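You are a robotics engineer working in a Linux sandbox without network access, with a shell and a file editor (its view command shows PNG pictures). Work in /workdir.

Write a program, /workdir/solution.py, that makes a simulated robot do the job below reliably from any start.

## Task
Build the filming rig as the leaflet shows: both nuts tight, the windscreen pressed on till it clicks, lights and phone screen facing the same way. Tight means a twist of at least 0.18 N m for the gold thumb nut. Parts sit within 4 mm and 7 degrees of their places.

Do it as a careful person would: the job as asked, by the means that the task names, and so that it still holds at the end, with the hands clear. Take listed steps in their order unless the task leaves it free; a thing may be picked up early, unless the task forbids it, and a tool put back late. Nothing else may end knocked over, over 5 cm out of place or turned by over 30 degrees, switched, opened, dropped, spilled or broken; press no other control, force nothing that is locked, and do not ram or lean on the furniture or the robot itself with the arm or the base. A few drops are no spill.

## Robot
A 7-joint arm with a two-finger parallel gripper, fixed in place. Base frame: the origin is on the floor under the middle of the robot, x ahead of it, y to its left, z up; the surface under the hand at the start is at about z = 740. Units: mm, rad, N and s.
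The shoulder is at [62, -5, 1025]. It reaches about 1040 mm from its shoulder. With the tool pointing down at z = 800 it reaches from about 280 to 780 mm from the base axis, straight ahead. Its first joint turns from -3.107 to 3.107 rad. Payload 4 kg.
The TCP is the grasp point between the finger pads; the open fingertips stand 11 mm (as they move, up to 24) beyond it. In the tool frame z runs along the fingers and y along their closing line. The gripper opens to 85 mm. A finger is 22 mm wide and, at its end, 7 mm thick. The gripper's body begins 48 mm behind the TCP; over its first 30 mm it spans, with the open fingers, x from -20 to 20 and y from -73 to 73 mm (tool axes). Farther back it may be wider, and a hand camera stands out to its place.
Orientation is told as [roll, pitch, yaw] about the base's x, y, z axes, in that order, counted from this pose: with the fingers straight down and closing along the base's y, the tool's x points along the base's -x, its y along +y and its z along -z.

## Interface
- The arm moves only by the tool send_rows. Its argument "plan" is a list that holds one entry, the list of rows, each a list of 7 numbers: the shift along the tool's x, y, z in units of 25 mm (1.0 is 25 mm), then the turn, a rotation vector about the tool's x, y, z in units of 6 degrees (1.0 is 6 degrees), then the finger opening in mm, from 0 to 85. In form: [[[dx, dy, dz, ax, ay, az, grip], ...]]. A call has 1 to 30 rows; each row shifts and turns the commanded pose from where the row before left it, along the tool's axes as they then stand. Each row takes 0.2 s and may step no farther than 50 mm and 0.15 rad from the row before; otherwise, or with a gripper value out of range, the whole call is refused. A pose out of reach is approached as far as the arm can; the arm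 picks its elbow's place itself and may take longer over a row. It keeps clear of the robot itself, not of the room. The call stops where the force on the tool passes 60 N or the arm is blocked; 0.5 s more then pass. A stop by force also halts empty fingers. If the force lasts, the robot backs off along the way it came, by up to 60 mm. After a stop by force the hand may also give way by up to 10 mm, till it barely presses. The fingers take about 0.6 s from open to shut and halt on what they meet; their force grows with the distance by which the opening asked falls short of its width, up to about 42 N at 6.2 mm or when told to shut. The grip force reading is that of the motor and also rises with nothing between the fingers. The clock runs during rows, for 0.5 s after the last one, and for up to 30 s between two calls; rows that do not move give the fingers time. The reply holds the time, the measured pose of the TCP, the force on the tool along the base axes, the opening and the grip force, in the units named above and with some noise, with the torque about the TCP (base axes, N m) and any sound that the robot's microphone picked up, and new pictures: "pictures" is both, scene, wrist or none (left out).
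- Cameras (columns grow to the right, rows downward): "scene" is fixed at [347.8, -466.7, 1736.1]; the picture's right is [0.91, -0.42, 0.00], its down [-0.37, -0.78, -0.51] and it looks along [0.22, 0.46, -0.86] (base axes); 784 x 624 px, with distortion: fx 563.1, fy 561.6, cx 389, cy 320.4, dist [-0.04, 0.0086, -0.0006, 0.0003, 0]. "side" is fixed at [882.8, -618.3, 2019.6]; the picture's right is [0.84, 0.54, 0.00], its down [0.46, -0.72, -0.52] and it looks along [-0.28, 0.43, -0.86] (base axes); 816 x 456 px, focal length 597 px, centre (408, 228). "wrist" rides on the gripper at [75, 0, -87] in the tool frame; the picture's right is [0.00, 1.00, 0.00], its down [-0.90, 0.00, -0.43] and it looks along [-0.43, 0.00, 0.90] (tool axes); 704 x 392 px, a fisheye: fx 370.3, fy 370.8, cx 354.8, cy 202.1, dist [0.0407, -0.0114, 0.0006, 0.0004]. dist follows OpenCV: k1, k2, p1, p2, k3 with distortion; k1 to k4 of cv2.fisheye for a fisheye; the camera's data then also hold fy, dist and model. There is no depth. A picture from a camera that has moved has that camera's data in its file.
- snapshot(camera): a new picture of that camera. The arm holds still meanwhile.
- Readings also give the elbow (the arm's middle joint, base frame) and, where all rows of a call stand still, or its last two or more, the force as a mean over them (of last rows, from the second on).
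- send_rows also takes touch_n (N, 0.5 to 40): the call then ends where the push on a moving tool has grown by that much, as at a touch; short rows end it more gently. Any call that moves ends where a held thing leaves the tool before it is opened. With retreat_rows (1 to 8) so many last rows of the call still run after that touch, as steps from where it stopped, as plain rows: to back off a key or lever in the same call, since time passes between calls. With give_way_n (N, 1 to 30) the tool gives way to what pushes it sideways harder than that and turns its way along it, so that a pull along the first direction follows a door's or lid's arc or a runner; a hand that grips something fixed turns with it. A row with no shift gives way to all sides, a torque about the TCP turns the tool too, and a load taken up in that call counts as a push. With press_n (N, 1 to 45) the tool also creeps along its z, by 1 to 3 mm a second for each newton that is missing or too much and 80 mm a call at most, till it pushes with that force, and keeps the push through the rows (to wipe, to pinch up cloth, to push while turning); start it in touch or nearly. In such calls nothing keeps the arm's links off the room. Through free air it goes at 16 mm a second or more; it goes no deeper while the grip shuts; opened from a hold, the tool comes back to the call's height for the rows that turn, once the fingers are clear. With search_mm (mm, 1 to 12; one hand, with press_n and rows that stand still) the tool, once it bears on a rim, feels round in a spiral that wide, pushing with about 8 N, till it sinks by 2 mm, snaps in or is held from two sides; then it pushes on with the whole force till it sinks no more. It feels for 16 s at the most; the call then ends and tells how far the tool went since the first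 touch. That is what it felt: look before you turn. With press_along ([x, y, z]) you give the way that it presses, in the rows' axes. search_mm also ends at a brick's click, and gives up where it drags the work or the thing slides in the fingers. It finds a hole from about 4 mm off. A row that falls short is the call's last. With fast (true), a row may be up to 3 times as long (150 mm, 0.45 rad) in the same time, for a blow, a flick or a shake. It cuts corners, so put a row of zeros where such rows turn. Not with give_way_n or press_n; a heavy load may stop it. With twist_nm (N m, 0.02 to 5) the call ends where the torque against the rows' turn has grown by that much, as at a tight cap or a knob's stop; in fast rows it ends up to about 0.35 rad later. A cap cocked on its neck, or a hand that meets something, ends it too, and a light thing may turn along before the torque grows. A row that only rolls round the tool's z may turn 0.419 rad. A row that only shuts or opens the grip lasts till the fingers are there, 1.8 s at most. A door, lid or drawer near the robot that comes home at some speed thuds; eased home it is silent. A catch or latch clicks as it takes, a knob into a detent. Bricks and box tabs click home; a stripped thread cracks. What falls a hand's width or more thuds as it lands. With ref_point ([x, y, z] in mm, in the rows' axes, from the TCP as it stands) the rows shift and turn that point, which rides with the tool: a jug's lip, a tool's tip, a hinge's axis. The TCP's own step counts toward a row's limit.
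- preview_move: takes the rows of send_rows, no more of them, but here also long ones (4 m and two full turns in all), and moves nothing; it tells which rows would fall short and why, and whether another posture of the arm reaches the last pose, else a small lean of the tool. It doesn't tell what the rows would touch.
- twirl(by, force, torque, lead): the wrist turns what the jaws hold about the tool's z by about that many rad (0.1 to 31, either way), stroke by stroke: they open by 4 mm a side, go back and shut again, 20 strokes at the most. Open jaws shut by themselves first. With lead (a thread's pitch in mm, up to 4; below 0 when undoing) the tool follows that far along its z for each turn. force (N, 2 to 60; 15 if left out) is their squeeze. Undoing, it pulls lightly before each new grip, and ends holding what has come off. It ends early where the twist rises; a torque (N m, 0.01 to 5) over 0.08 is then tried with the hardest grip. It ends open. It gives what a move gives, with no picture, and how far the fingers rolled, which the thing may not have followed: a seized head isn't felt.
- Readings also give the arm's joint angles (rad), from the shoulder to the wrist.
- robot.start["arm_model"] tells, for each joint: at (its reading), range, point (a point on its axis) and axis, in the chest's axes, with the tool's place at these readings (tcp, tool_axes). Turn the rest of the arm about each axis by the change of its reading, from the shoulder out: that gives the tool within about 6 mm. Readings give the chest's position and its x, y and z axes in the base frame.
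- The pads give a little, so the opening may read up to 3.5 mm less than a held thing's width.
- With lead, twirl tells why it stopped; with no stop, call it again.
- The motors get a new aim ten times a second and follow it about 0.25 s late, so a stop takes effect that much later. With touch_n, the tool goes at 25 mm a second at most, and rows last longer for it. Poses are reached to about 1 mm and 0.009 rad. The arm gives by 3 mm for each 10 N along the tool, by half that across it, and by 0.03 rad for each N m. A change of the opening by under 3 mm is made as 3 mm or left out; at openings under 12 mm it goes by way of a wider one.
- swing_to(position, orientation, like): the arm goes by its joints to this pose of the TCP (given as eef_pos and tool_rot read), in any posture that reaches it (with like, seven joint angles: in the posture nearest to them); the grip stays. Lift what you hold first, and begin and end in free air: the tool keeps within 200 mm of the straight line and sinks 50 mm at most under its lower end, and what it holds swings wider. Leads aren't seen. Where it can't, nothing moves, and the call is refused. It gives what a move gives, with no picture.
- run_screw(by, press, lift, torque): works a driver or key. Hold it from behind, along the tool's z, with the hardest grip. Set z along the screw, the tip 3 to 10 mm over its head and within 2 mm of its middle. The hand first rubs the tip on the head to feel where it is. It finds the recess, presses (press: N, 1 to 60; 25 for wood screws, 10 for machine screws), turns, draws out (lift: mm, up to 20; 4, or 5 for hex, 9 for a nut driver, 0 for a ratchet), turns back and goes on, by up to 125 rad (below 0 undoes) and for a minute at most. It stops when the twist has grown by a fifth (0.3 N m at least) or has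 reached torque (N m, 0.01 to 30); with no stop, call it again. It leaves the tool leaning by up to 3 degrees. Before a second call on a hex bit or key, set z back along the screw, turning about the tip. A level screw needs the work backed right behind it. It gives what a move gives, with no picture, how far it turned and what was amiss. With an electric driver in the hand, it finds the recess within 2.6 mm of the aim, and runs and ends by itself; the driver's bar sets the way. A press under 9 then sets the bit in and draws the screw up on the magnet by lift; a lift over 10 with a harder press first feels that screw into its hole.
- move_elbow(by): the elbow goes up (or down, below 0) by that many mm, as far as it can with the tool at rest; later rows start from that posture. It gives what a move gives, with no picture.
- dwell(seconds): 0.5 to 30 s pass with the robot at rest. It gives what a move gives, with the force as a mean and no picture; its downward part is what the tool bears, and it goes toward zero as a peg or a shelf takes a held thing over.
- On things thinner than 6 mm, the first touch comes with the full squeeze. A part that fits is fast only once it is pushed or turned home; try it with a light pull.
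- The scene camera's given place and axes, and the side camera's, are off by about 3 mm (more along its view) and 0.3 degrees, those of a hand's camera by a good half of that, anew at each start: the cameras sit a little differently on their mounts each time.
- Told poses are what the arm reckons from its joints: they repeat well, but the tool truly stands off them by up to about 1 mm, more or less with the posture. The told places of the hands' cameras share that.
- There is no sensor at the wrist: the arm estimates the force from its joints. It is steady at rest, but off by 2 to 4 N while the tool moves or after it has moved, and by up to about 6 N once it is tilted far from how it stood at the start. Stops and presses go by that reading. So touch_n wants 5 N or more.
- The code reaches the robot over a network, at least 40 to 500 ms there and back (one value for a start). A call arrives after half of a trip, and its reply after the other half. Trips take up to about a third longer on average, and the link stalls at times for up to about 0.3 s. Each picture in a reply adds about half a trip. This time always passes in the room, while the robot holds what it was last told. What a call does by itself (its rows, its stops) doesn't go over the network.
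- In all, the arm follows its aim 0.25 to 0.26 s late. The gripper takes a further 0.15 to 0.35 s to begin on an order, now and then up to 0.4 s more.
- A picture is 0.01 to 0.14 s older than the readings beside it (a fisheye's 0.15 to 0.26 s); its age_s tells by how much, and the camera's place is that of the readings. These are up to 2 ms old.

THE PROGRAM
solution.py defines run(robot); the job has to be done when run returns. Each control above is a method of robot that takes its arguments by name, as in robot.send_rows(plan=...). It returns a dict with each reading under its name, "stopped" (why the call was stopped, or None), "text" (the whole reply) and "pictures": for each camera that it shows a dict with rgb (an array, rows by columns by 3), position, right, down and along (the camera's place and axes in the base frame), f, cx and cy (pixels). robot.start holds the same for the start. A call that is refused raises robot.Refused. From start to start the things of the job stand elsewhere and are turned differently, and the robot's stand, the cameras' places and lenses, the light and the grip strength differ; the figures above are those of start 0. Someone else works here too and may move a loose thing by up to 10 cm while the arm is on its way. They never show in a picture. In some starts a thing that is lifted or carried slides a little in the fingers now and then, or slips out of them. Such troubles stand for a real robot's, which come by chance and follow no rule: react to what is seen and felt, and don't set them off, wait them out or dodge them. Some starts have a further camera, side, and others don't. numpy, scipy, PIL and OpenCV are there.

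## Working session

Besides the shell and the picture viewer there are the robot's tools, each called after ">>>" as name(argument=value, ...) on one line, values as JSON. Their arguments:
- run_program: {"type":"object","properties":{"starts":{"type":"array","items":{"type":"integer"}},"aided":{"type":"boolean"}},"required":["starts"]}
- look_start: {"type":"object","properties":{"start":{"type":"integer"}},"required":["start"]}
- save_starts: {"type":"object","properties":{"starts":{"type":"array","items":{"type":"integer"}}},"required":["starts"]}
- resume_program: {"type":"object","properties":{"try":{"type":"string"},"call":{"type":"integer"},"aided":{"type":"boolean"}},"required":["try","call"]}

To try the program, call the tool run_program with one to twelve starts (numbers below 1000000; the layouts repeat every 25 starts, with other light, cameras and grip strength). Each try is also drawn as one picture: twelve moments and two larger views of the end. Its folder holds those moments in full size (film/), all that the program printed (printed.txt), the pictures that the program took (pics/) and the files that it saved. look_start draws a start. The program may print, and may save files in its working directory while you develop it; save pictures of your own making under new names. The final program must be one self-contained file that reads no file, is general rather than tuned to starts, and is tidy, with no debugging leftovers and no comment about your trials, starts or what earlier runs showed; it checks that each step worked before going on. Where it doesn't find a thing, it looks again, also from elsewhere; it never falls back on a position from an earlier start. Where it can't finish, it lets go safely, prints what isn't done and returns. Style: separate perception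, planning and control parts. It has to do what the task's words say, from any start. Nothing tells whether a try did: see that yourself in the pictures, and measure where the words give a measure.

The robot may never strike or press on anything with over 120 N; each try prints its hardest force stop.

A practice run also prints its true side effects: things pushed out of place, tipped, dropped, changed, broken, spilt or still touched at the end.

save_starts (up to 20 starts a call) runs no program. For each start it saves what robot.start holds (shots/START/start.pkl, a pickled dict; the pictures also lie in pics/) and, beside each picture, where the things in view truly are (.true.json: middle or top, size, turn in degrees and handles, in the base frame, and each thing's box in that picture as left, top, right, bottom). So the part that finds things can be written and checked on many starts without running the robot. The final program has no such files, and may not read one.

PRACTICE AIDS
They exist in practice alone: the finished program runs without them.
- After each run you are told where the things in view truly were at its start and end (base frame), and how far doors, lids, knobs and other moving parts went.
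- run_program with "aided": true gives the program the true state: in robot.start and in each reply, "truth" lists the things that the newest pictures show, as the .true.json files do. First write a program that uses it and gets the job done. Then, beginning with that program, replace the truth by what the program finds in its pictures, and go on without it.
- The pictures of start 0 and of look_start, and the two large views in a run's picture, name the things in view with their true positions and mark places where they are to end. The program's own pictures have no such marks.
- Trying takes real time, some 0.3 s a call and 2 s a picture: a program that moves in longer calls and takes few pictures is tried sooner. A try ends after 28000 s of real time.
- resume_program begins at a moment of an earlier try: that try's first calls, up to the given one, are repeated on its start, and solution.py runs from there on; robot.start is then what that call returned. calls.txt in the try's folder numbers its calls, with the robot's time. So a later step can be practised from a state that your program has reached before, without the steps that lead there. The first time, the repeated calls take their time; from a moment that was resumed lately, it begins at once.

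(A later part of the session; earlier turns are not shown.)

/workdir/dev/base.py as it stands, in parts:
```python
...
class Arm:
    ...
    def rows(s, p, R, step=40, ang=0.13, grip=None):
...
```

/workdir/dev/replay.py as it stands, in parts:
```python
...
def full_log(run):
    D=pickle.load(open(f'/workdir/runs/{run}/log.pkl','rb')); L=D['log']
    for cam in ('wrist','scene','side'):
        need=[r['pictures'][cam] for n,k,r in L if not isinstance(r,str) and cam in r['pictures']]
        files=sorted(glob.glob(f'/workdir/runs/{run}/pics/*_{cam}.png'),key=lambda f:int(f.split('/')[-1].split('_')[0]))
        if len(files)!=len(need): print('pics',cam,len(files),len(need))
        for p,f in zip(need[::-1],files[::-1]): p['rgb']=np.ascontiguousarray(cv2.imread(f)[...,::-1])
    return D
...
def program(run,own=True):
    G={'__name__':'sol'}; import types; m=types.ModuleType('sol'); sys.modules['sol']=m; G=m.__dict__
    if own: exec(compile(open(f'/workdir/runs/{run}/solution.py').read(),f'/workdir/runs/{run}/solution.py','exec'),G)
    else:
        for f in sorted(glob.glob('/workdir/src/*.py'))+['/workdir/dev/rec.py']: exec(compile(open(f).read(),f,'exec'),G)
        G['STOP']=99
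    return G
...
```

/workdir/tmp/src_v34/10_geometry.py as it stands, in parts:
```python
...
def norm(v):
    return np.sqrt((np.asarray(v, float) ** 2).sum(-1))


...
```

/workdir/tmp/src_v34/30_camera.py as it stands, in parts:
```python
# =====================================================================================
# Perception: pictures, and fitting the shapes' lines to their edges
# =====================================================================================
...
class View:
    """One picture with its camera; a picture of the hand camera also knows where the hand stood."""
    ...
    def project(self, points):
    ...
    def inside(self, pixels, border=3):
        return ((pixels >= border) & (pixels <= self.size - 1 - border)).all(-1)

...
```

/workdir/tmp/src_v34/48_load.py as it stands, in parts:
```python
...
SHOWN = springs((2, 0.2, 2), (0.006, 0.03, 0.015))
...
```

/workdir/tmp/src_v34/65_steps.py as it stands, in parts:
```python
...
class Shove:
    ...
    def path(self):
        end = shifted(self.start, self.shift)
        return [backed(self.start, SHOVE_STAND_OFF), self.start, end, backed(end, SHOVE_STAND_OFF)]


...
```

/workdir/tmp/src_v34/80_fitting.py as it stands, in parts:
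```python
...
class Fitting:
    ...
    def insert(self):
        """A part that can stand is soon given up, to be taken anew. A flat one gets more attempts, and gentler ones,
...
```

>>> run_program(starts=[262,263,264,281,283,265], aided=true)

```text
start 262: the program ran to its end; ended at 1583 s after 422 calls; force stops 0; side effects: none; picture: runs/044_start262/film.png
truly, at the start (base frame, mm): filming rig base middle [616.0, 61.0, 786.0], turned -83.0 degrees; white battery pack middle [830.0, 315.0, 752.0], turned 15.0 degrees; pink rig bar middle [737.0, 110.0, 748.0], turned 88.0 degrees; stand ring light middle [654.0, -364.0, 827.0], turned -179.0 degrees; blue phone cradle middle [759.0, -284.0, 773.0], turned 120.0 degrees; grey fill light middle [455.0, -28.0, 751.0], turned 157.0 degrees; red microphone mount middle [436.0, -147.0, 760.0], turned 57.0 degrees; black pop shield middle [650.0, -94.0, 806.0], turned -179.0 degrees; purple phone middle [533.0, 328.0, 814.0], turned -32.0 degrees; yellow light filter middle [496.0, 269.0, 780.0], turned -32.0 degrees; silver pencil microphone middle [471.0, 230.0, 797.0], turned -32.0 degrees; gold thumb nut middle [543.0, -138.0, 747.0], turned 15.0 degrees; gold thumb nut middle [450.0, 76.0, 747.0], turned 147.0 degrees; orange windscreen middle [691.0, 549.0, 760.0], turned -156.0 degrees; peg block middle [652.0, -229.0, 751.0], turned -89.0 degrees
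truly, at the end (base frame, mm): filming rig base middle [600.0, 58.0, 786.0], turned -92.0 degrees; white battery pack middle [600.0, 58.0, 766.0], turned 87.0 degrees; pink rig bar middle [600.0, 58.0, 814.0], turned 88.0 degrees; stand ring light middle [593.0, -120.0, 887.0], turned 87.0 degrees; blue phone cradle middle [600.0, 58.0, 840.0], turned 88.0 degrees; grey fill light middle [542.0, 248.0, 763.0], turned -33.0 degrees; red microphone mount middle [620.0, 176.0, 837.0], turned 87.0 degrees; black pop shield middle [650.0, -94.0, 806.0], turned -179.0 degrees; purple phone middle [533.0, 328.0, 814.0], turned -32.0 degrees; yellow light filter middle [478.0, 280.0, 780.0], turned -32.0 degrees; silver pencil microphone middle [471.0, 230.0, 797.0], turned -32.0 degrees; gold thumb nut middle [597.0, -12.0, 829.0], turned 52.0 degrees; gold thumb nut middle [603.0, 128.0, 829.0], turned 131.0 degrees; orange windscreen middle [691.0, 549.0, 760.0], turned -156.0 degrees; filming rig leaflet middle [931.0, -6.0, 873.0], turned -80.0 degrees; peg block middle [652.0, -229.0, 751.0], turned -89.0 degrees
[422] Not done: these parts are not fitted: fill light (step 5), microphone (step 6), phone (step 6), light filter (step 6), pop shield (step 7), windscreen (step 7).

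start 263: the program ran to its end; ended at 2376 s after 904 calls; force stops 0; side effects: none; picture: runs/044_start263/film.png
truly, at the start (base frame, mm): filming rig base middle [485.0, 179.0, 786.0], turned 75.0 degrees; white battery pack middle [361.0, 433.0, 752.0], turned 145.0 degrees; pink rig bar middle [660.0, 106.0, 748.0], turned 92.0 degrees; stand ring light middle [594.0, -333.0, 827.0], turned -172.0 degrees; blue phone cradle middle [346.0, -124.0, 773.0], turned 80.0 degrees; grey fill light middle [421.0, -5.0, 751.0], turned 105.0 degrees; red microphone mount middle [745.0, -217.0, 760.0], turned 55.0 degrees; black pop shield middle [554.0, -66.0, 806.0], turned -172.0 degrees; purple phone middle [594.0, 552.0, 814.0], turned -3.0 degrees; yellow light filter middle [591.0, 482.0, 780.0], turned -3.0 degrees; silver pencil microphone middle [589.0, 436.0, 797.0], turned -3.0 degrees; gold thumb nut middle [506.0, 17.0, 747.0], turned -43.0 degrees; gold thumb nut middle [705.0, -131.0, 747.0], turned -104.0 degrees; orange windscreen middle [576.0, 347.0, 760.0], turned 2.0 degrees; filming rig leaflet middle [811.0, 184.0, 873.0], turned -95.0 degrees
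truly, at the end (base frame, mm): filming rig base middle [485.0, 179.0, 786.0], turned 75.0 degrees; white battery pack middle [486.0, 179.0, 766.0], turned -104.0 degrees; pink rig bar middle [485.0, 179.0, 814.0], turned 75.0 degrees; stand ring light middle [440.0, 7.0, 887.0], turned 75.0 degrees; blue phone cradle middle [485.0, 179.0, 840.0], turned 75.0 degrees; grey fill light middle [531.0, 351.0, 847.0], turned 76.0 degrees; red microphone mount middle [530.0, 290.0, 837.0], turned 75.0 degrees; black pop shield middle [608.0, 243.0, 750.0], turned -105.0 degrees; purple phone middle [484.0, 179.0, 912.0], turned 75.0 degrees; yellow light filter middle [536.0, 350.0, 876.0], turned 75.0 degrees; silver pencil microphone middle [514.0, 294.0, 889.0], turned -14.0 degrees; gold thumb nut middle [503.0, 247.0, 829.0], turned -71.0 degrees; gold thumb nut middle [468.0, 111.0, 829.0], turned -104.0 degrees; orange windscreen middle [514.0, 294.0, 936.0], turned 75.0 degrees; filming rig leaflet middle [811.0, 184.0, 873.0], turned -95.0 degrees
[904] Not done: these parts are not fitted: pop shield (step 7).

start 264: the program ran to its end; ended at 2029 s after 512 calls; force stops 0; side effects: rig ring on the floor; picture: runs/044_start264/film.png
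truly, at the start (base frame, mm): filming rig base middle [447.0, 40.0, 786.0], turned 12.0 degrees; white battery pack middle [348.0, 348.0, 752.0], turned -55.0 degrees; pink rig bar middle [665.0, 35.0, 748.0], turned -90.0 degrees; stand ring light middle [602.0, -365.0, 827.0], turned -179.0 degrees; blue phone cradle middle [480.0, -144.0, 773.0], turned -77.0 degrees; grey fill light middle [367.0, -143.0, 751.0], turned -114.0 degrees; red microphone mount middle [530.0, -314.0, 760.0], turned 94.0 degrees; black pop shield middle [598.0, -95.0, 806.0], turned -179.0 degrees; purple phone middle [714.0, 407.0, 814.0], turned -34.0 degrees; yellow light filter middle [674.0, 349.0, 780.0], turned -34.0 degrees; silver pencil microphone middle [648.0, 311.0, 797.0], turned -34.0 degrees; gold thumb nut middle [535.0, -147.0, 747.0], turned 173.0 degrees; gold thumb nut middle [728.0, -78.0, 747.0], turned 126.0 degrees; orange windscreen middle [483.0, 262.0, 760.0], turned 146.0 degrees; peg block middle [600.0, -230.0, 751.0], turned -89.0 degrees
truly, at the end (base frame, mm): filming rig base middle [447.0, 40.0, 786.0], turned 12.0 degrees; white battery pack middle [447.0, 40.0, 766.0], turned -168.0 degrees; pink rig bar middle [447.0, 41.0, 814.0], turned 12.0 degrees; stand ring light middle [736.0, -698.0, 11.0], turned 148.0 degrees; blue phone cradle middle [447.0, 41.0, 840.0], turned 12.0 degrees; grey fill light middle [622.0, 78.0, 847.0], turned 12.0 degrees; red microphone mount middle [566.0, 51.0, 837.0], turned 13.0 degrees; black pop shield middle [598.0, -95.0, 806.0], turned -179.0 degrees; purple phone middle [714.0, 407.0, 814.0], turned -34.0 degrees; yellow light filter middle [674.0, 349.0, 780.0], turned -34.0 degrees; silver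 pencil microphone middle [648.0, 311.0, 797.0], turned -34.0 degrees; gold thumb nut middle [516.0, 55.0, 829.0], turned 171.0 degrees; gold thumb nut middle [379.0, 25.0, 829.0], turned 125.0 degrees; orange windscreen middle [483.0, 262.0, 760.0], turned 146.0 degrees; peg block middle [600.0, -230.0, 751.0], turned -89.0 degrees
[512] Not done: these parts are not fitted: ring light (step 5), microphone (step 6), phone (step 6), light filter (step 6), pop shield (step 7), windscreen (step 7).

start 281: the program ran to its end; ended at 1821 s after 615 calls; force stops 0; side effects: none; picture: runs/044_start281/film.png
truly, at the start (base frame, mm): filming rig base middle [576.0, 184.0, 786.0], turned -147.0 degrees; white battery pack middle [742.0, 461.0, 752.0], turned 56.0 degrees; pink rig bar middle [758.0, 155.0, 748.0], turned 90.0 degrees; stand ring light middle [662.0, -348.0, 827.0], turned -179.0 degrees; blue phone cradle middle [572.0, -283.0, 773.0], turned 29.0 degrees; grey fill light middle [598.0, 9.0, 751.0], turned 2.0 degrees; red microphone mount middle [736.0, -147.0, 760.0], turned 15.0 degrees; black pop shield middle [660.0, -78.0, 806.0], turned -179.0 degrees; purple phone middle [545.0, 480.0, 814.0], turned 27.0 degrees; yellow light filter middle [576.0, 417.0, 780.0], turned 27.0 degrees; silver pencil microphone middle [597.0, 376.0, 797.0], turned 27.0 degrees; gold thumb nut middle [553.0, -8.0, 747.0], turned 112.0 degrees; gold thumb nut middle [441.0, -3.0, 747.0], turned 3.0 degrees; orange windscreen middle [648.0, 580.0, 760.0], turned -54.0 degrees
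truly, at the end (base frame, mm): filming rig base middle [576.0, 184.0, 786.0], turned -147.0 degrees; white battery pack middle [576.0, 184.0, 766.0], turned -147.0 degrees; pink rig bar middle [576.0, 184.0, 814.0], turned -147.0 degrees; stand ring light middle [725.0, 281.0, 887.0], turned -147.0 degrees; blue phone cradle middle [576.0, 184.0, 840.0], turned 34.0 degrees; grey fill light middle [426.0, 88.0, 847.0], turned -147.0 degrees; red microphone mount middle [468.0, 133.0, 837.0], turned -147.0 degrees; black pop shield middle [455.0, 153.0, 894.0], turned -147.0 degrees; purple phone middle [575.0, 185.0, 912.0], turned -146.0 degrees; yellow light filter middle [423.0, 93.0, 876.0], turned 33.0 degrees; silver pencil microphone middle [476.0, 119.0, 889.0], turned 32.0 degrees; gold thumb nut middle [518.0, 146.0, 829.0], turned 108.0 degrees; gold thumb nut middle [635.0, 222.0, 829.0], turned -7.0 degrees; orange windscreen middle [476.0, 119.0, 936.0], turned -148.0 degrees; filming rig leaflet middle [933.0, 193.0, 873.0], turned -87.0 degrees; slotted block middle [572.0, 425.0, 752.0], turned 117.0 degrees
[615] The rig is built.

start 283: the program ran to its end; ended at 2799 s after 845 calls; force stops 0; side effects: none; picture: runs/044_start283/film.png
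truly, at the start (base frame, mm): filming rig base middle [438.0, 50.0, 786.0], turned -6.0 degrees; white battery pack middle [562.0, 185.0, 752.0], turned 163.0 degrees; pink rig bar middle [665.0, 85.0, 748.0], turned -90.0 degrees; stand ring light middle [558.0, -391.0, 827.0], turned 174.0 degrees; blue phone cradle middle [743.0, -226.0, 773.0], turned 114.0 degrees; grey fill light middle [603.0, -11.0, 751.0], turned 176.0 degrees; red microphone mount middle [657.0, -185.0, 760.0], turned 9.0 degrees; black pop shield middle [585.0, -122.0, 806.0], turned 174.0 degrees; purple phone middle [538.0, 504.0, 814.0], turned 6.0 degrees; yellow light filter middle [545.0, 435.0, 780.0], turned 6.0 degrees; silver pencil microphone middle [549.0, 389.0, 797.0], turned 6.0 degrees; gold thumb nut middle [578.0, 280.0, 747.0], turned 96.0 degrees; gold thumb nut middle [455.0, -217.0, 747.0], turned -174.0 degrees; orange windscreen middle [333.0, 233.0, 760.0], turned 158.0 degrees
truly, at the end (base frame, mm): filming rig base middle [440.0, 31.0, 786.0], turned -18.0 degrees; white battery pack middle [440.0, 31.0, 766.0], turned 163.0 degrees; pink rig bar middle [440.0, 31.0, 814.0], turned 163.0 degrees; stand ring light middle [270.0, 84.0, 887.0], turned -17.0 degrees; blue phone cradle middle [459.0, 90.0, 762.0], turned -179.0 degrees; grey fill light middle [610.0, -23.0, 847.0], turned -17.0 degrees; red microphone mount middle [548.0, -20.0, 837.0], turned -17.0 degrees; black pop shield middle [585.0, -122.0, 806.0], turned 175.0 degrees; purple phone middle [461.0, 168.0, 753.0], turned -3.0 degrees; yellow light filter middle [688.0, 105.0, 741.0], turned 93.0 degrees; silver pencil microphone middle [553.0, -5.0, 889.0], turned -18.0 degrees;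 gold thumb nut middle [373.0, 52.0, 829.0], turned 68.0 degrees; gold thumb nut middle [507.0, 10.0, 829.0], turned -173.0 degrees; orange windscreen middle [333.0, 233.0, 760.0], turned 158.0 degrees; peg block middle [571.0, -257.0, 751.0], turned -96.0 degrees
these parts are not fitted: microphone mount (step 5), fill light (step 5), phone cradle (step 5), microphone (step 6), phone (step 6), light filter (step 6), pop shield (step 7), windscreen (step 7).

start 265: the program ran to its end; ended at 3247 s after 1129 calls; force stops 0; side effects: none; picture: runs/044_start265/film.png
truly, at the start (base frame, mm): filming rig base middle [562.0, 185.0, 786.0], turned -90.0 degrees; white battery pack middle [521.0, 647.0, 752.0], turned -132.0 degrees; pink rig bar middle [701.0, 259.0, 748.0], turned 90.0 degrees; stand ring light middle [599.0, -304.0, 827.0], turned -179.0 degrees; blue phone cradle middle [464.0, -67.0, 773.0], turned -109.0 degrees; grey fill light middle [769.0, -208.0, 751.0], turned -137.0 degrees; red microphone mount middle [512.0, 27.0, 760.0], turned 84.0 degrees; black pop shield middle [593.0, -34.0, 806.0], turned -179.0 degrees; purple phone middle [531.0, 497.0, 814.0], turned 10.0 degrees; yellow light filter middle [543.0, 428.0, 780.0], turned 10.0 degrees; silver pencil microphone middle [551.0, 382.0, 797.0], turned 10.0 degrees; gold thumb nut middle [626.0, 325.0, 747.0], turned 142.0 degrees; gold thumb nut middle [395.0, 133.0, 747.0], turned 137.0 degrees; orange windscreen middle [371.0, 357.0, 760.0], turned -148.0 degrees; peg block middle [596.0, -169.0, 751.0], turned -89.0 degrees; white cube charger middle [505.0, -585.0, 758.0], turned -75.0 degrees
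truly, at the end (base frame, mm): filming rig base middle [577.0, 188.0, 786.0], turned -99.0 degrees; white battery pack middle [577.0, 188.0, 766.0], turned -99.0 degrees; pink rig bar middle [577.0, 187.0, 814.0], turned 81.0 degrees; stand ring light middle [603.0, 363.0, 887.0], turned -98.0 degrees; blue phone cradle middle [576.0, 187.0, 840.0], turned -98.0 degrees; grey fill light middle [549.0, 11.0, 847.0], turned -98.0 degrees; red microphone mount middle [543.0, 72.0, 837.0], turned -98.0 degrees; black pop shield middle [434.0, -150.0, 758.0], turned -97.0 degrees; purple phone middle [576.0, 186.0, 912.0], turned -98.0 degrees; yellow light filter middle [543.0, 12.0, 876.0], turned -98.0 degrees; silver pencil microphone middle [559.0, 70.0, 889.0], turned -4.0 degrees; gold thumb nut middle [566.0, 118.0, 829.0], turned 46.0 degrees; gold thumb nut middle [587.0, 257.0, 829.0], turned 112.0 degrees; orange windscreen middle [559.0, 70.0, 936.0], turned -97.0 degrees; filming rig leaflet middle [836.0, 323.0, 873.0], turned -89.0 degrees; peg block middle [596.0, -169.0, 751.0], turned -89.0 degrees
[1129] Not done: these parts are not fitted: pop shield (step 7).
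```

```bash
cd /workdir; cat > dev/story.sh <<'P'
#!/bin/bash
# story.sh RUN FROM : condensed notes from a call on
awk -F'[][]' -v f=$2 '$2>=f' /workdir/runs/$1/notes.txt | grep -E "take|Setback|enter|home|DROPPED|SHOVE|FORCED|PARK|lay down|NEAR|SHOWN|SLIP|PRESSED|FALLEN|PROUD|CHANGES|Trace|Error" | grep -v "NEAR rig" | sed 's/  */ /g' | awk '{k=$0; sub(/^\[[0-9]+\] /,"",k); if(k!=p) print; p=k}' | cut -c1-${W:-110} | head -${N:-40}
P
chmod +x dev/story.sh; grep -n DROPPED runs/044_start26[2345]/notes.txt runs/044_start283/notes.txt | cut -c6-; echo; N=26 dev/story.sh 044_start262 180
```

```text
044_start262/notes.txt:120:[224] DROPPED fill light
044_start263/notes.txt:108:[219] DROPPED fill light
044_start263/notes.txt:213:[426] DROPPED light filter
044_start263/notes.txt:311:[582] DROPPED pop shield
044_start263/notes.txt:333:[633] DROPPED windscreen
044_start264/notes.txt:150:[263] DROPPED ring light
044_start265/notes.txt:117:[264] DROPPED microphone mount
044_start265/notes.txt:232:[503] DROPPED light filter
044_start265/notes.txt:264:[582] DROPPED pop shield
044_start265/notes.txt:351:[774] DROPPED windscreen
044_start283/notes.txt:113:[238] DROPPED microphone mount
044_start283/notes.txt:200:[406] DROPPED phone
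044_start283/notes.txt:224:[453] DROPPED light filter

[180] NEAR fill light 0.42(0.57/0.75/202) [-0.27 0.17 0.48] tilt 90 T[0.2 0.1 0.7] t90
[182] NEAR fill light 0.54(0.80/0.75/55) [31.74 96.92 0.06] tilt 90 T[-13.6 -27.7 1. ] t90
[182] CHANGES [['fill light'], []]
[182] take fill light cost 0.49 w 62 tilt 38 up-tilt 52
[187] NEAR fill light 0.43(0.59/0.75/242) [-12.52 -27.74 0.23] tilt 90 T[-1.1 0.1 0.8] t90
[187] take fill light cost 0.22 w 62 tilt 30 up-tilt 60
[192] NEAR fill light 0.40(0.55/0.75/185) [-0.79 -0.12 -0.16] tilt 90 T[-0.3 0.2 0.9] t90
[194] NEAR fill light 0.43(0.58/0.75/301) [-0.17 -0.02 0.24] tilt 90 T[-0.3 0.3 1.3] t90
[198] lay down
[208] take fill light cost 0.0 w 62 tilt 0 up-tilt 0
[212] NEAR fill light 0.43(0.58/0.75/263) [-0.33 -0.23 -0.34] tilt 0 T[0.1 0.2 0.8] t0
[214] NEAR fill light 0.43(0.58/0.75/510) [-0.02 -0.13 0.13] tilt 0 T[0.3 0.2 1.1] t0
[224] DROPPED fill light
[224] Setback: the fill light slipped out of the fingers.
[230] NEAR fill light 0.46(0.62/0.75/438) [ -44.36 3.81 -147.58] tilt 89 T[ 0.4 -0.8 0.7] t90
[230] take phone cradle cost 0.05 w 77 tilt 15 up-tilt 15
[248] enter True ((0, 0),) [True, False] short -0.06 [-0.25 -0.38]
[252] home True -0.36
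[255] take ring light cost 0.01 w 18.4 tilt 7 up-tilt 8
[273] enter True ((0, 0),) [False, False] short -1.31 [0.48 0.05]
[277] home True -1.11
[280] Setback: no way was found to take the fill light.
[299] NEAR fill light 0.43(0.58/0.74/746) [-0.14 -0.06 0.82] tilt 90 T[ 0.5 -0.7 -0.2] t90
[305] Setback: no way was found to take the fill light.
[323] NEAR fill light 0.43(0.58/0.74/736) [0.02 0.15 0.62] tilt 90 T[ 0.3 -0.9 0. ] t90
[329] Setback: no way was found to take the fill light.
```

```bash
cd /workdir; N=30 dev/story.sh 044_start264 240
```

```text
[243] home True -1.23
[246] take ring light cost 0.05 w 18.4 tilt 15 up-tilt 15
[263] DROPPED ring light
[263] Setback: the ring light slipped out of the fingers.
[268] NEAR ring light 0.18(0.23/0.82/217) [ 112.86 -104.35 -163.75] tilt 52 T[ 347.5 -667.2 -774.3] t90
[285] NEAR ring light 0.09(0.11/0.89/154) [-17.33 -3.12 0.04] tilt 90 T[ -241.3 -1071.9 -739. ] t90
[285] NEAR ring light 0.13(0.25/0.52/289) [5.62 8.29 0.04] tilt 51 T[ 99.5 -1057. -784. ] t90
[285] NEAR ring light 0.10(0.15/0.71/239) [ 4.25 28.54 0.04] tilt 51 T[ 426. -1341.4 -784. ] t90
[285] NEAR ring light 0.11(0.16/0.69/237) [-58.98 29.25 -25.1 ] tilt 51 T[ 418.3 -1339.2 -784. ] t90
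[293] NEAR ring light 0.11(0.16/0.68/395) [-73.08 12.55 -25.11] tilt 51 T[ 378.5 -1339.3 -784. ] t90
[293] NEAR ring light 0.10(0.14/0.74/352) [-36.14 -0.23 0.04] tilt 0 T[ 255.2 -1326.6 -809.1] t90
[293] NEAR ring light 0.10(0.15/0.70/398) [-18.51 16.96 -25.09] tilt 51 T[ 416. -1339.8 -784. ] t90
[293] NEAR ring light 0.09(0.13/0.68/366) [-33.14 1.15 -0.06] tilt 0 T[ 171. -1323.4 -809. ] t90
[293] Setback: no way was found to take the ring light.
[311] NEAR ring light 0.10(0.12/0.87/142) [ 6.14 17.4 0.04] tilt 90 T[ -264.3 -1085.9 -739. ] t90
[311] NEAR ring light 0.11(0.17/0.68/236) [11.39 24.41 -0.01] tilt 51 T[ 415.3 -1338.5 -784. ] t90
[311] NEAR ring light 0.14(0.29/0.49/194) [1.54 2.26 0.08] tilt 51 T[ 83.9 -1079.2 -784. ] t90
[311] NEAR ring light 0.11(0.17/0.67/236) [-63.44 26.16 -25.06] tilt 51 T[ 413.7 -1338.4 -784. ] t90
[319] NEAR ring light 0.10(0.14/0.74/347) [-50.74 3.59 0.05] tilt 0 T[ 283.1 -1326.5 -809.1] t90
[319] NEAR ring light 0.11(0.16/0.68/393) [-59.15 13.06 -25.12] tilt 51 T[ 366.7 -1339.8 -784. ] t90
[319] NEAR ring light 0.09(0.12/0.78/355) [71.23 5.49 0.12] tilt 0 T[ 316.6 -1327.3 -809.1] t90
[319] NEAR ring light 0.09(0.13/0.73/367) [-55.13 -2.96 0.01] tilt 0 T[ 216.5 -1323.3 -809.1] t90
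[325] NEAR fill light 0.13(0.20/0.68/369) [ -70.19 -173.91 -65.49] tilt 87 T[ 71.4 172.8 65.5] t0
[325] Setback: no way was found to take the ring light.
[342] NEAR ring light 0.10(0.12/0.87/144) [16.05 6.61 -0.01] tilt 90 T[ -262. -1081.5 -739. ] t90
[342] NEAR ring light 0.14(0.28/0.49/194) [20.25 29.24 0.05] tilt 51 T[ 84.3 -1078.6 -784. ] t90
[342] NEAR ring light 0.11(0.17/0.68/236) [ 9.77 23.04 0.02] tilt 51 T[ 412.2 -1338.2 -784. ] t90
[342] NEAR ring light 0.11(0.17/0.67/237) [-67.77 28.96 -25.06] tilt 51 T[ 411.5 -1338.1 -784. ] t90
[350] NEAR ring light 0.11(0.15/0.73/354) [ 0.07 -0.02 0.01] tilt 0 T[ 253.3 -1323.2 -809. ] t90
[350] NEAR ring light 0.10(0.14/0.74/357) [-61.93 -2.49 0.03] tilt 0 T[ 241.8 -1323.9 -809. ] t90
```

```bash
cd /workdir; N=34 dev/story.sh 044_start263 582; echo; N=30 dev/story.sh 044_start265 582
```

```text
[582] DROPPED pop shield
[582] Setback: the pop shield slipped out of the fingers.
[591] NEAR pop shield 0.33(0.48/0.74/79) [ -70.99 3.71 -158.68] tilt 0 T[155.6 -24.5 -48. ] t97
[609] NEAR pop shield 0.20(0.22/1.00/60) [-55.99 1.04 0. ] tilt 92 T[-147.9 -478.6 5.2] t97
[609] NEAR pop shield 0.31(0.76/0.41/313) [ 0.24 -0.86 4.46] tilt 97 T[1.7 0.7 0.7] t97
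[609] NEAR pop shield 0.20(0.22/1.00/60) [60.36 2.1 -0. ] tilt 92 T[-148.2 -478.8 5.2] t97
[609] NEAR pop shield 0.15(0.16/1.00/50) [-7.96 13.61 -0.01] tilt 92 T[-376.3 -199.3 5.2] t97
[617] NEAR pop shield 0.24(0.67/0.37/304) [ 0.01 -0.01 0.12] tilt 92 T[ 1.8 -0.1 4.7] t97
[617] NEAR pop shield 0.20(0.22/1.00/60) [-55.99 1.04 0. ] tilt 92 T[-147.9 -478.6 5.2] t97
[617] NEAR pop shield 0.15(0.16/0.97/121) [ 9.79 0.59 -0.03] tilt 92 T[ -52.9 -481.8 5.3] t97
[617] NEAR pop shield 0.23(0.28/0.99/34) [-30.62 -70.74 53.72] tilt 23 T[-308.4 -136.8 -48.5] t97
[617] take windscreen cost 0.0 w 40 tilt 0 up-tilt 0
[633] DROPPED windscreen
[633] Setback: the windscreen slipped out of the fingers.
[641] NEAR windscreen 0.77(0.97/0.90/47) [ -80.6 61.89 -249.14] tilt 90 T[-0. 0.8 -0.8] t90
[641] take windscreen cost 0.16 w 40 tilt 7 up-tilt 98
[646] NEAR pop shield 0.15(0.16/0.99/58) [111.51 1.37 0.01] tilt 92 T[-315.4 -478.9 5.2] t97
[646] CHANGES [[], ['pop shield']]
[652] lay down
[657] load SLIP [-0.14 -0.08 2.43] [ 0.03 -0.2 -0.02] T[-0.2 -0.5 0.9] t90
[661] SHOWN [0.85 0.01 1.29] [0.05 0.21 0.41] T[-0.4 0.2 -0.5] t96
[669] take windscreen cost 0.49 w 40 tilt 45 up-tilt 45
[682] Setback: the windscreen slipped out of the fingers.
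[689] NEAR windscreen 0.68(0.83/0.86/120) [ -1.13 -0.79 -29.1 ] tilt 90 T[-0.4 0.9 -0.9] t90
[689] take windscreen cost 0.49 w 40 tilt 45 up-tilt 45
[721] enter True ((0, 0),) [True, False] short 0.44 [0.68 0.09]
[725] home True -0.96
[728] Setback: no way was found to take the pop shield.

[582] DROPPED pop shield
[582] Setback: the pop shield slipped out of the fingers.
[588] NEAR pop shield 0.14(0.57/0.26/77) [ 94.73 -160.96 -142.13] tilt 34 T[-124.1 -73.9 -55.9] t74
[606] NEAR pop shield 0.31(0.43/0.76/103) [-2.19 25.53 53.29] tilt 0 T[ 0.9 -27.2 -40. ] t74
[606] NEAR pop shield 0.13(0.19/0.74/76) [-0.12 -0.13 -0.04] tilt 92 T[-598.6 -256.6 13.3] t74
[606] NEAR pop shield 0.16(0.19/0.88/76) [ -3.2 -25.39 -0.04] tilt 92 T[-599.1 -354.3 13.2] t74
[606] NEAR pop shield 0.20(0.23/0.96/58) [-35.58 5.54 0.01] tilt 92 T[-300.2 -923.8 13.2] t74
[614] NEAR pop shield 0.34(0.44/0.80/112) [ 4.14 17.43 53.45] tilt 0 T[ 2.4 -16.5 -40. ] t74
[614] NEAR pop shield 0.12(0.16/0.81/109) [-0.95 14.47 -0.04] tilt 92 T[-597.2 -271.3 13.3] t74
[614] NEAR pop shield 0.20(0.23/0.96/58) [-35.58 5.54 0.01] tilt 92 T[-300.2 -923.8 13.2] t74
[614] NEAR pop shield 0.15(0.19/0.88/77) [ -3.16 -25.07 -0.03] tilt 92 T[-599.1 -354.6 13.2] t74
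[614] take pop shield cost 0.0 w 6 tilt 0 up-tilt 0
[618] Setback: the pop shield is not where it should be.
[624] NEAR pop shield 0.18(0.31/0.59/275) [ 0.87 -16.47 -53.4 ] tilt 92 T[ 1.6 0. 13.4] t74
[642] NEAR pop shield 0.32(0.43/0.78/98) [-1.86 26.96 53.3 ] tilt 0 T[ 1.1 -27.3 -40.1] t74
[642] NEAR pop shield 0.14(0.18/0.80/72) [ 4.94 68.6 0.02] tilt 92 T[-601.8 -325.7 13.2] t74
[642] NEAR pop shield 0.16(0.18/0.99/80) [-14.17 -8.43 53.28] tilt 0 T[-346.5 -796.1 -40. ] t74
[642] NEAR pop shield 0.19(0.22/0.95/60) [-46.88 8.03 -0. ] tilt 92 T[-303.1 -926.7 13.2] t74
[650] NEAR pop shield 0.33(0.44/0.79/108) [-3.9 16.37 53.39] tilt 0 T[ 3.2 -16.8 -40. ] t74
[650] NEAR pop shield 0.11(0.15/0.81/109) [-0.9 0.5 0.01] tilt 92 T[-597.6 -271.1 13.3] t74
[650] NEAR pop shield 0.11(0.15/0.74/116) [-0.32 65.66 0.03] tilt 92 T[-599.5 -256.8 13.2] t74
[650] NEAR pop shield 0.19(0.22/0.95/60) [-46.88 8.03 -0. ] tilt 92 T[-303.1 -926.7 13.2] t74
[650] take pop shield cost 0.0 w 6 tilt 0 up-tilt 0
[654] Setback: the pop shield is not where it should be.
[660] NEAR pop shield 0.19(0.32/0.60/276) [ 1.28 -16.72 -53.18] tilt 92 T[ 1.9 -0.1 13.2] t74
[678] NEAR pop shield 0.33(0.45/0.78/96) [-4.04 16.33 53.33] tilt 0 T[ 3.3 -17.2 -40.1] t74
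[678] NEAR pop shield 0.20(0.22/1.00/47) [42.95 -0.49 -0. ] tilt 92 T[-362.5 -919. 13.2] t74
[678] NEAR pop shield 0.14(0.19/0.81/66) [-0.85 18.49 -0.02] tilt 92 T[-601.7 -274.8 13.3] t74
[678] NEAR pop shield 0.15(0.17/0.99/81) [-26.75 -27.49 53.29] tilt 0 T[-345.7 -792.5 -40.1] t74
[686] NEAR pop shield 0.34(0.44/0.81/109) [ 4.7 14.04 53.36] tilt 0 T[ 2.5 -16.8 -40. ] t74
```

```bash
cd /workdir; N=45 dev/story.sh 044_start283 406; cat dev/under.py
```

```text
[406] DROPPED phone
[406] Setback: the phone slipped out of the fingers.
[412] NEAR phone 0.14(0.23/0.64/220) [ -43.18 -29.98 -216.68] tilt 90 T[42.7 34.8 47.8] t0
[412] take phone cost 0.0 w 68 tilt 0 up-tilt 0
[431] enter True ((0, 0),) [False, False] short -0.13 [-0.23 -0.27]
[434] home True -0.13
[437] take light filter cost 0.0 w 3 tilt 0 up-tilt 0
[453] DROPPED light filter
[453] Setback: the light filter slipped out of the fingers.
[459] NEAR light filter 0.57(0.64/0.91/231) [ 5.97 33.08 -227.94] tilt 90 T[ 0.2 0.1 -0.7] t90
[459] take light filter cost 4.82 w 23.5 tilt 53 up-tilt 38
[475] Setback: the light filter slipped out of the fingers.
[483] NEAR light filter 0.37(0.71/0.54/268) [ 92.35 114.74 -205.85] tilt 90 T[-0.3 1.1 -0.4] t90
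[483] take light filter cost 7.04 w 23.5 tilt 32 up-tilt 60
[496] Setback: the fingers missed the light filter.
[523] FALLEN microphone mount
[523] Setback: the microphone mount is not where it should be.
[531] NEAR microphone mount 0.21(0.35/0.63/210) [-31.23 -39.05 -56.8 ] tilt 166 T[25.6 -1.3 58.1] t3
[549] NEAR microphone 0.22(0.39/0.60/154) [-0.07 -0.07 -0.05] tilt 180 T[-31.3 -4.1 97.9] t0
[549] NEAR microphone 0.20(0.33/0.63/180) [ 0.28 8.1 -1.93] tilt 16 T[-158. -258.5 99.7] t0
[549] NEAR microphone 0.19(0.24/0.78/202) [-1.55 4.31 0.82] tilt 165 T[-108.8 -115.8 97. ] t0
[549] NEAR microphone 0.17(0.26/0.67/207) [59.91 -3.77 3.77] tilt 163 T[17. 23.6 94. ] t0
[549] NEAR microphone mount 0.15(0.28/0.54/202) [1.91 4.99 0.03] tilt 180 T[-22.7 -33.6 66.5] t0
[549] NEAR microphone mount 0.14(0.28/0.51/213) [-10.85 67.52 -0.21] tilt 180 T[-21. -28.5 66.5] t0
[549] NEAR microphone mount 0.17(0.29/0.59/203) [42.65 49.99 7.82] tilt 18 T[-14.2 -32. 58.6] t0
[549] NEAR microphone mount 0.17(0.31/0.55/262) [-59.87 -31.37 24.31] tilt 159 T[-26. -6.4 59.5] t0
[557] CHANGES [['light filter'], []]
[557] NEAR microphone 0.19(0.33/0.60/199) [ 0.11 0.09 -0.04] tilt 180 T[-31.6 -4.5 97.9] t0
[557] NEAR microphone 0.14(0.19/0.80/186) [-0. -0. -0.] tilt 180 T[-110.4 -111.5 97.8] t0
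[557] NEAR microphone 0.16(0.28/0.61/216) [ 0.13 -11.4 -2.94] tilt 17 T[ 41. -384.5 100.7] t0
[557] NEAR microphone 0.15(0.26/0.60/236) [27.8 52.66 -2.58] tilt 45 T[-185.6 -302.4 100.5] t0
[557] NEAR microphone mount 0.11(0.24/0.45/196) [0.98 0.22 0.01] tilt 180 T[-32.9 -34.8 66.5] t0
[557] NEAR microphone mount 0.11(0.27/0.40/288) [67.1 18.3 -6.16] tilt 42 T[-27.6 -24.1 72.7] t0
[557] NEAR microphone mount 0.09(0.24/0.40/238) [ 16.39 68.27 -10.15] tilt 32 T[-45.4 -30.7 76.5] t0
[557] NEAR microphone mount 0.06(0.24/0.25/344) [44.58 49.48 21.64] tilt 168 T[43.1 -6.2 62.2] t0
[557] Setback: no way was found to take the microphone mount.
[575] NEAR microphone 0.22(0.37/0.60/155) [ 0.15 0.07 -0.08] tilt 180 T[-30.6 -4.2 97.8] t0
[575] NEAR microphone 0.19(0.26/0.73/188) [37.34 -5.22 8.6 ] tilt 159 T[-148.5 -106.5 89.1] t0
[575] NEAR microphone 0.15(0.25/0.60/221) [-0.53 -0.11 -0. ] tilt 0 T[ 39.9 -386.8 97.9] t0
[575] NEAR microphone 0.19(0.32/0.61/196) [16.64 46.01 8.45] tilt 31 T[-179.6 -296.4 89.4] t0
[575] NEAR microphone mount 0.15(0.30/0.51/242) [-3.75 -0.17 1.71] tilt 163 T[-28.3 -9.4 64.8] t0
[575] NEAR microphone mount 0.15(0.29/0.52/247) [55.29 26.68 3.62] tilt 162 T[-27.2 -7.9 62.9] t0
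[575] NEAR microphone mount 0.17(0.29/0.61/263) [-21.5 68.28 17.85] tilt 166 T[-21.8 -12.7 48.5] t0
[575] NEAR microphone mount 0.14(0.26/0.55/229) [-21.82 -40.42 26.18] tilt 161 T[-36.5 -29.8 57.7] t0
[583] CHANGES [['leaflet'], []]
exec(open('/workdir/dev/lib.py').read())
def stage(r,si):
    S=states(r); W=wof(S['end'][1]); W0=wof(S[4][1])
    W.things=[t for t in W.things if not t.seat or SEATS.index(t.seat)<si]+[t for t in W0.things if not t.seat and t.kind in [s.kind for s in SEATS[si:]]]
    W.origins={t.kind:t.frame[:3,3] for t in W0.things}
    return W,W.loose(SEATS[si].kind)[0]
def case(si,r,c):
    seat=SEATS[si]; k=seat.kind
    rng=np.random.default_rng([si,int(r),c]); W,t=stage('033_start'+r,si); sp=Space(W,t)
    goal=seat_targets(W,seat)[0].frame[:2,3]; a=1 if c%2==0 else rng.uniform(0,1)
    for _ in range(999):
        f=k.resting(k.downs[rng.integers(k.stands,len(k.downs))],a*goal+(1-a)*t.middle[:2]+rng.normal(0,55,2),rng.uniform(0,7))
        if sp.clearance(part_body(k),shifted(f,3*Z))>0 and W.inset(apply(f,k.skin)).min()>10: break
    t.frame=f
    return W,t,seat
def topview(W,t,title,half=190):
    im=np.full((2*half,2*half,3),255,np.uint8); c=t.middle
    P=np.vstack([np.c_[apply(x.frame,x.kind.skin),np.full(len(x.kind.skin),x is t)] for x in W.things])
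    for x,y,z,me in P[np.argsort(P[:,2]+1000*P[:,3])]:
        h=np.clip((z-740)/160,0,1); col=(230,0,0) if me else (int(200-200*h),int(200-100*h),int(160+95*h))
        cv2.circle(im,(int(half-(y-c[1])),int(half-(x-c[0]))),1 if me else 3,col,-1)
    d=unit((SHOULDER-c)[:2]); cv2.arrowedLine(im,(30,half*2-30),(int(30-25*d[1]),int(half*2-30-25*d[0])),(0,0,0),1)
    cv2.putText(im,title+' r%d'%norm((SHOULDER-c)[:2]),(4,20),0,.6,(0,110,0),2); cv2.rectangle(im,(0,0),(2*half-1,2*half-1),(0,0,0))
    return im
def recover(W,t,seat):
    out=[]
    for n in range(5):
        out.append('r%d'%norm(t.middle[:2]-SHOULDER[:2]))
        for W.caution in (1.0,0.4) if n else (1.0,):
            c=chain(W,t,seat)
            if c[-1]!='NONE': break
        out+=c
        if c[-1]!='NONE': return 'OK '+' '.join(out)
        t0=time.time(); p=plan_shove(W,t)
        if not p:
            out.append('NOSHOVE(%.0fs)'%(time.time()-t0))
            if n: break
            continue
        d=p.shift; t.frame=shifted(t.frame,d-6*unit(d)); out.append('%s%d tilt%d(%.0fs)'%('DRAW' if p.on_top else 'push',norm(d),tilt_of(p.start,-Z)/DEG,time.time()-t0))
    return 'FAIL '+' '.join(out)
if __name__=='__main__':
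    W,t=stage('033_start233',10)
    print([ (x.kind.name,x.middle.round()) for x in W.things if x.kind in (BASE,FILL_LIGHT,LEAFLET)])
    for yaw in (166,346):
        t.frame=FILTER.resting(Y,np.array([636.,36]),yaw*DEG); print(t.middle, t.frame[:3,2]); print(recover(W,t,SEATS[10]))
```

```bash
cd /workdir; export OMP_NUM_THREADS=1 OPENBLAS_NUM_THREADS=1; cat > dev/crops.py <<'P'
# crops.py name half RUN:lo-hi ... : crops round a thing's true place
import sys; sys.path.insert(0,'/workdir/dev')
from replay import *
G=program('',own=False); globals().update({k:v for k,v in G.items() if k not in('run','print')})
name,half=sys.argv[1],float(sys.argv[2]); rows=[]
for spec in sys.argv[3:]:
    run,_,r=spec.partition(':'); lo,hi=map(int,r.split('-')); L=full_log(run)['log']; ims=[]
    for i in range(lo,hi+1):
        r=L[i][2]
        if isinstance(r,str) or 'wrist' not in r['pictures']: continue
        t=[x for x in r.get('truth') or [] if name in x['name']]
        if not t: continue
        v=View(r['pictures']['wrist']); c=np.array(t[0]['centre'],float); px=v.project(c[None])[0].astype(int); h=int(half*370/norm(c-v.eye))
        if not v.inside(px[None],15)[0]: continue
        im=cv2.resize(np.pad(v.rgb,((h,h),(h,h),(0,0)))[px[1]:px[1]+2*h,px[0]:px[0]+2*h][::-1,::-1,::-1],(230,230),interpolation=cv2.INTER_CUBIC)
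        cv2.putText(im,'%d t%d'%(i,t[0]['tilt']),(3,14),0,.5,(0,200,0),1); ims.append((norm(c-v.eye),im))
    ims=[im for d,im in sorted(ims,key=lambda x:x[0])[:6]]; rows.append(np.hstack(ims+[np.zeros((230,230,3),np.uint8)]*(6-len(ims))))
cv2.imwrite('/workdir/tmp/v.png',np.vstack(rows))
P
python3 dev/crops.py "pop" 90 044_start263:583-617 044_start265:583-624 2>&1 | grep -v "^pics"; sed -n 110,172p src/30_camera.py
```

```text
            if len(points) > 2:
                cv2.fillConvexPoly(mask, cv2.convexHull(np.rint(self.project(points)).astype(np.int32)), 1)
        return cv2.dilate(mask, disc(grow)) if grow else mask

    def hand_mask(self):
        if 'hand' not in self.cache:
            self.cache['hand'] = (self.silhouette(finger_shape(self.opening).solids.moved(self.tool), 5)
                                  | self.silhouette(self.load.moved(self.tool), 4))
        return self.cache['hand']

    def tones(self):
        """Lightness and two colour differences, lightly smoothed."""
        if 'tones' not in self.cache:
            r, g, b = cv2.GaussianBlur(self.rgb.astype(np.float32), (0, 0), 0.6).transpose(2, 0, 1)
            self.cache['tones'] = np.dstack([(r + 2 * g + b) / 4, 0.6 * (r - g), 0.6 * ((r + g) / 2 - b)])
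        return self.cache['tones']

    def likeness(self, colour):
        """How much each pixel looks like the colour (0..1), with the grey table as the reference."""
        if colour.startswith('not '):
            return 1 - self.likeness(colour[4:])
        if 'hsv' not in self.cache:
            rgb = cv2.GaussianBlur(self.rgb.astype(np.float32), (0, 0), 0.8) + 4
            some = rgb[::4, ::4][self.hand_mask()[::4, ::4] == 0]
            plain = some[(np.ptp(some, axis=1) < 0.2 * some.max(1)) & (some.max(1) > 50)]
            grey = np.median(plain, axis=0) if len(plain) > 200 else np.full(3, 150, np.float32)
            self.cache['hsv'] = cv2.cvtColor(rgb / grey, cv2.COLOR_RGB2HSV)
            self.cache['glare'] = np.clip((np.median(rgb, axis=2) - 235) / 25, 0, 0.6)
            self.cache['bleach'] = np.clip((rgb.max(2) - 215) / 70, 0, 0.6)
        if colour not in self.cache:
            hue, saturation, value = self.cache['hsv'].transpose(2, 0, 1)
            middle, width, (pale, rich), (dim, bright) = COLOURS[colour]
            pale = pale * (1 - self.cache['bleach'])
            terms = [(width - np.abs((hue - middle + 180) % 360 - 180)) / 8, (saturation - pale) / 0.08,
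                     (rich - saturation) / 0.08, (value - dim) / 0.25, (bright - value) / 0.25]
            least, most = self.cache['glare'] if bright > 1 else 0, 0.75 if colour in ('grey', 'any') else 1
            self.cache[colour] = np.clip(np.minimum.reduce(terms) + 0.5, least, most).astype(np.float16)
        return self.cache[colour]

    def ridges(self):
        """How clearly each pixel lies on a sharp edge (0..1), across the columns and across the rows."""
        layers = []
        for dx, dy in ((1, 0), (0, 1)):
            power = (cv2.Sobel(self.tones(), -1, dx, dy) ** 2).sum(2) / 64
            near, wide = (np.ones((1 + n * dy, 1 + n * dx), np.uint8) for n in (2, 6))
            layers.append((power - cv2.erode(power, wide)) / (cv2.dilate(power, near) + 6))
        return np.dstack(layers)

    def edges_across(self, pixels, normals, reach):
        """Strength of the edges on a line through each pixel; gives the offsets and a row of strengths each."""
        offsets = np.arange(-reach - 1.5, reach + 1.6, 0.5)
        along = normals[:, ::-1] * (1, -1)
        grid = (pixels[:, None, None] + normals[:, None, None] * offsets[:, None]
                + along[:, None, None] * np.array([-2.0, -1, 0, 1, 2])[:, None, None]).astype(np.float32)
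        tones = cv2.remap(self.tones(), grid.reshape(len(pixels), -1, 2), None, cv2.INTER_LINEAR,
                          borderMode=cv2.BORDER_REPLICATE).reshape(len(pixels), 5, -1, 3).mean(1)
        return offsets[2:-2], norm(tones[:, 4:] + tones[:, 3:-1] - tones[:, 1:-3] - tones[:, :-4]) / 3


def disc(radius):
    return cv2.getStructuringElement(cv2.MORPH_ELLIPSE, (2 * radius + 1, 2 * radius + 1))
```

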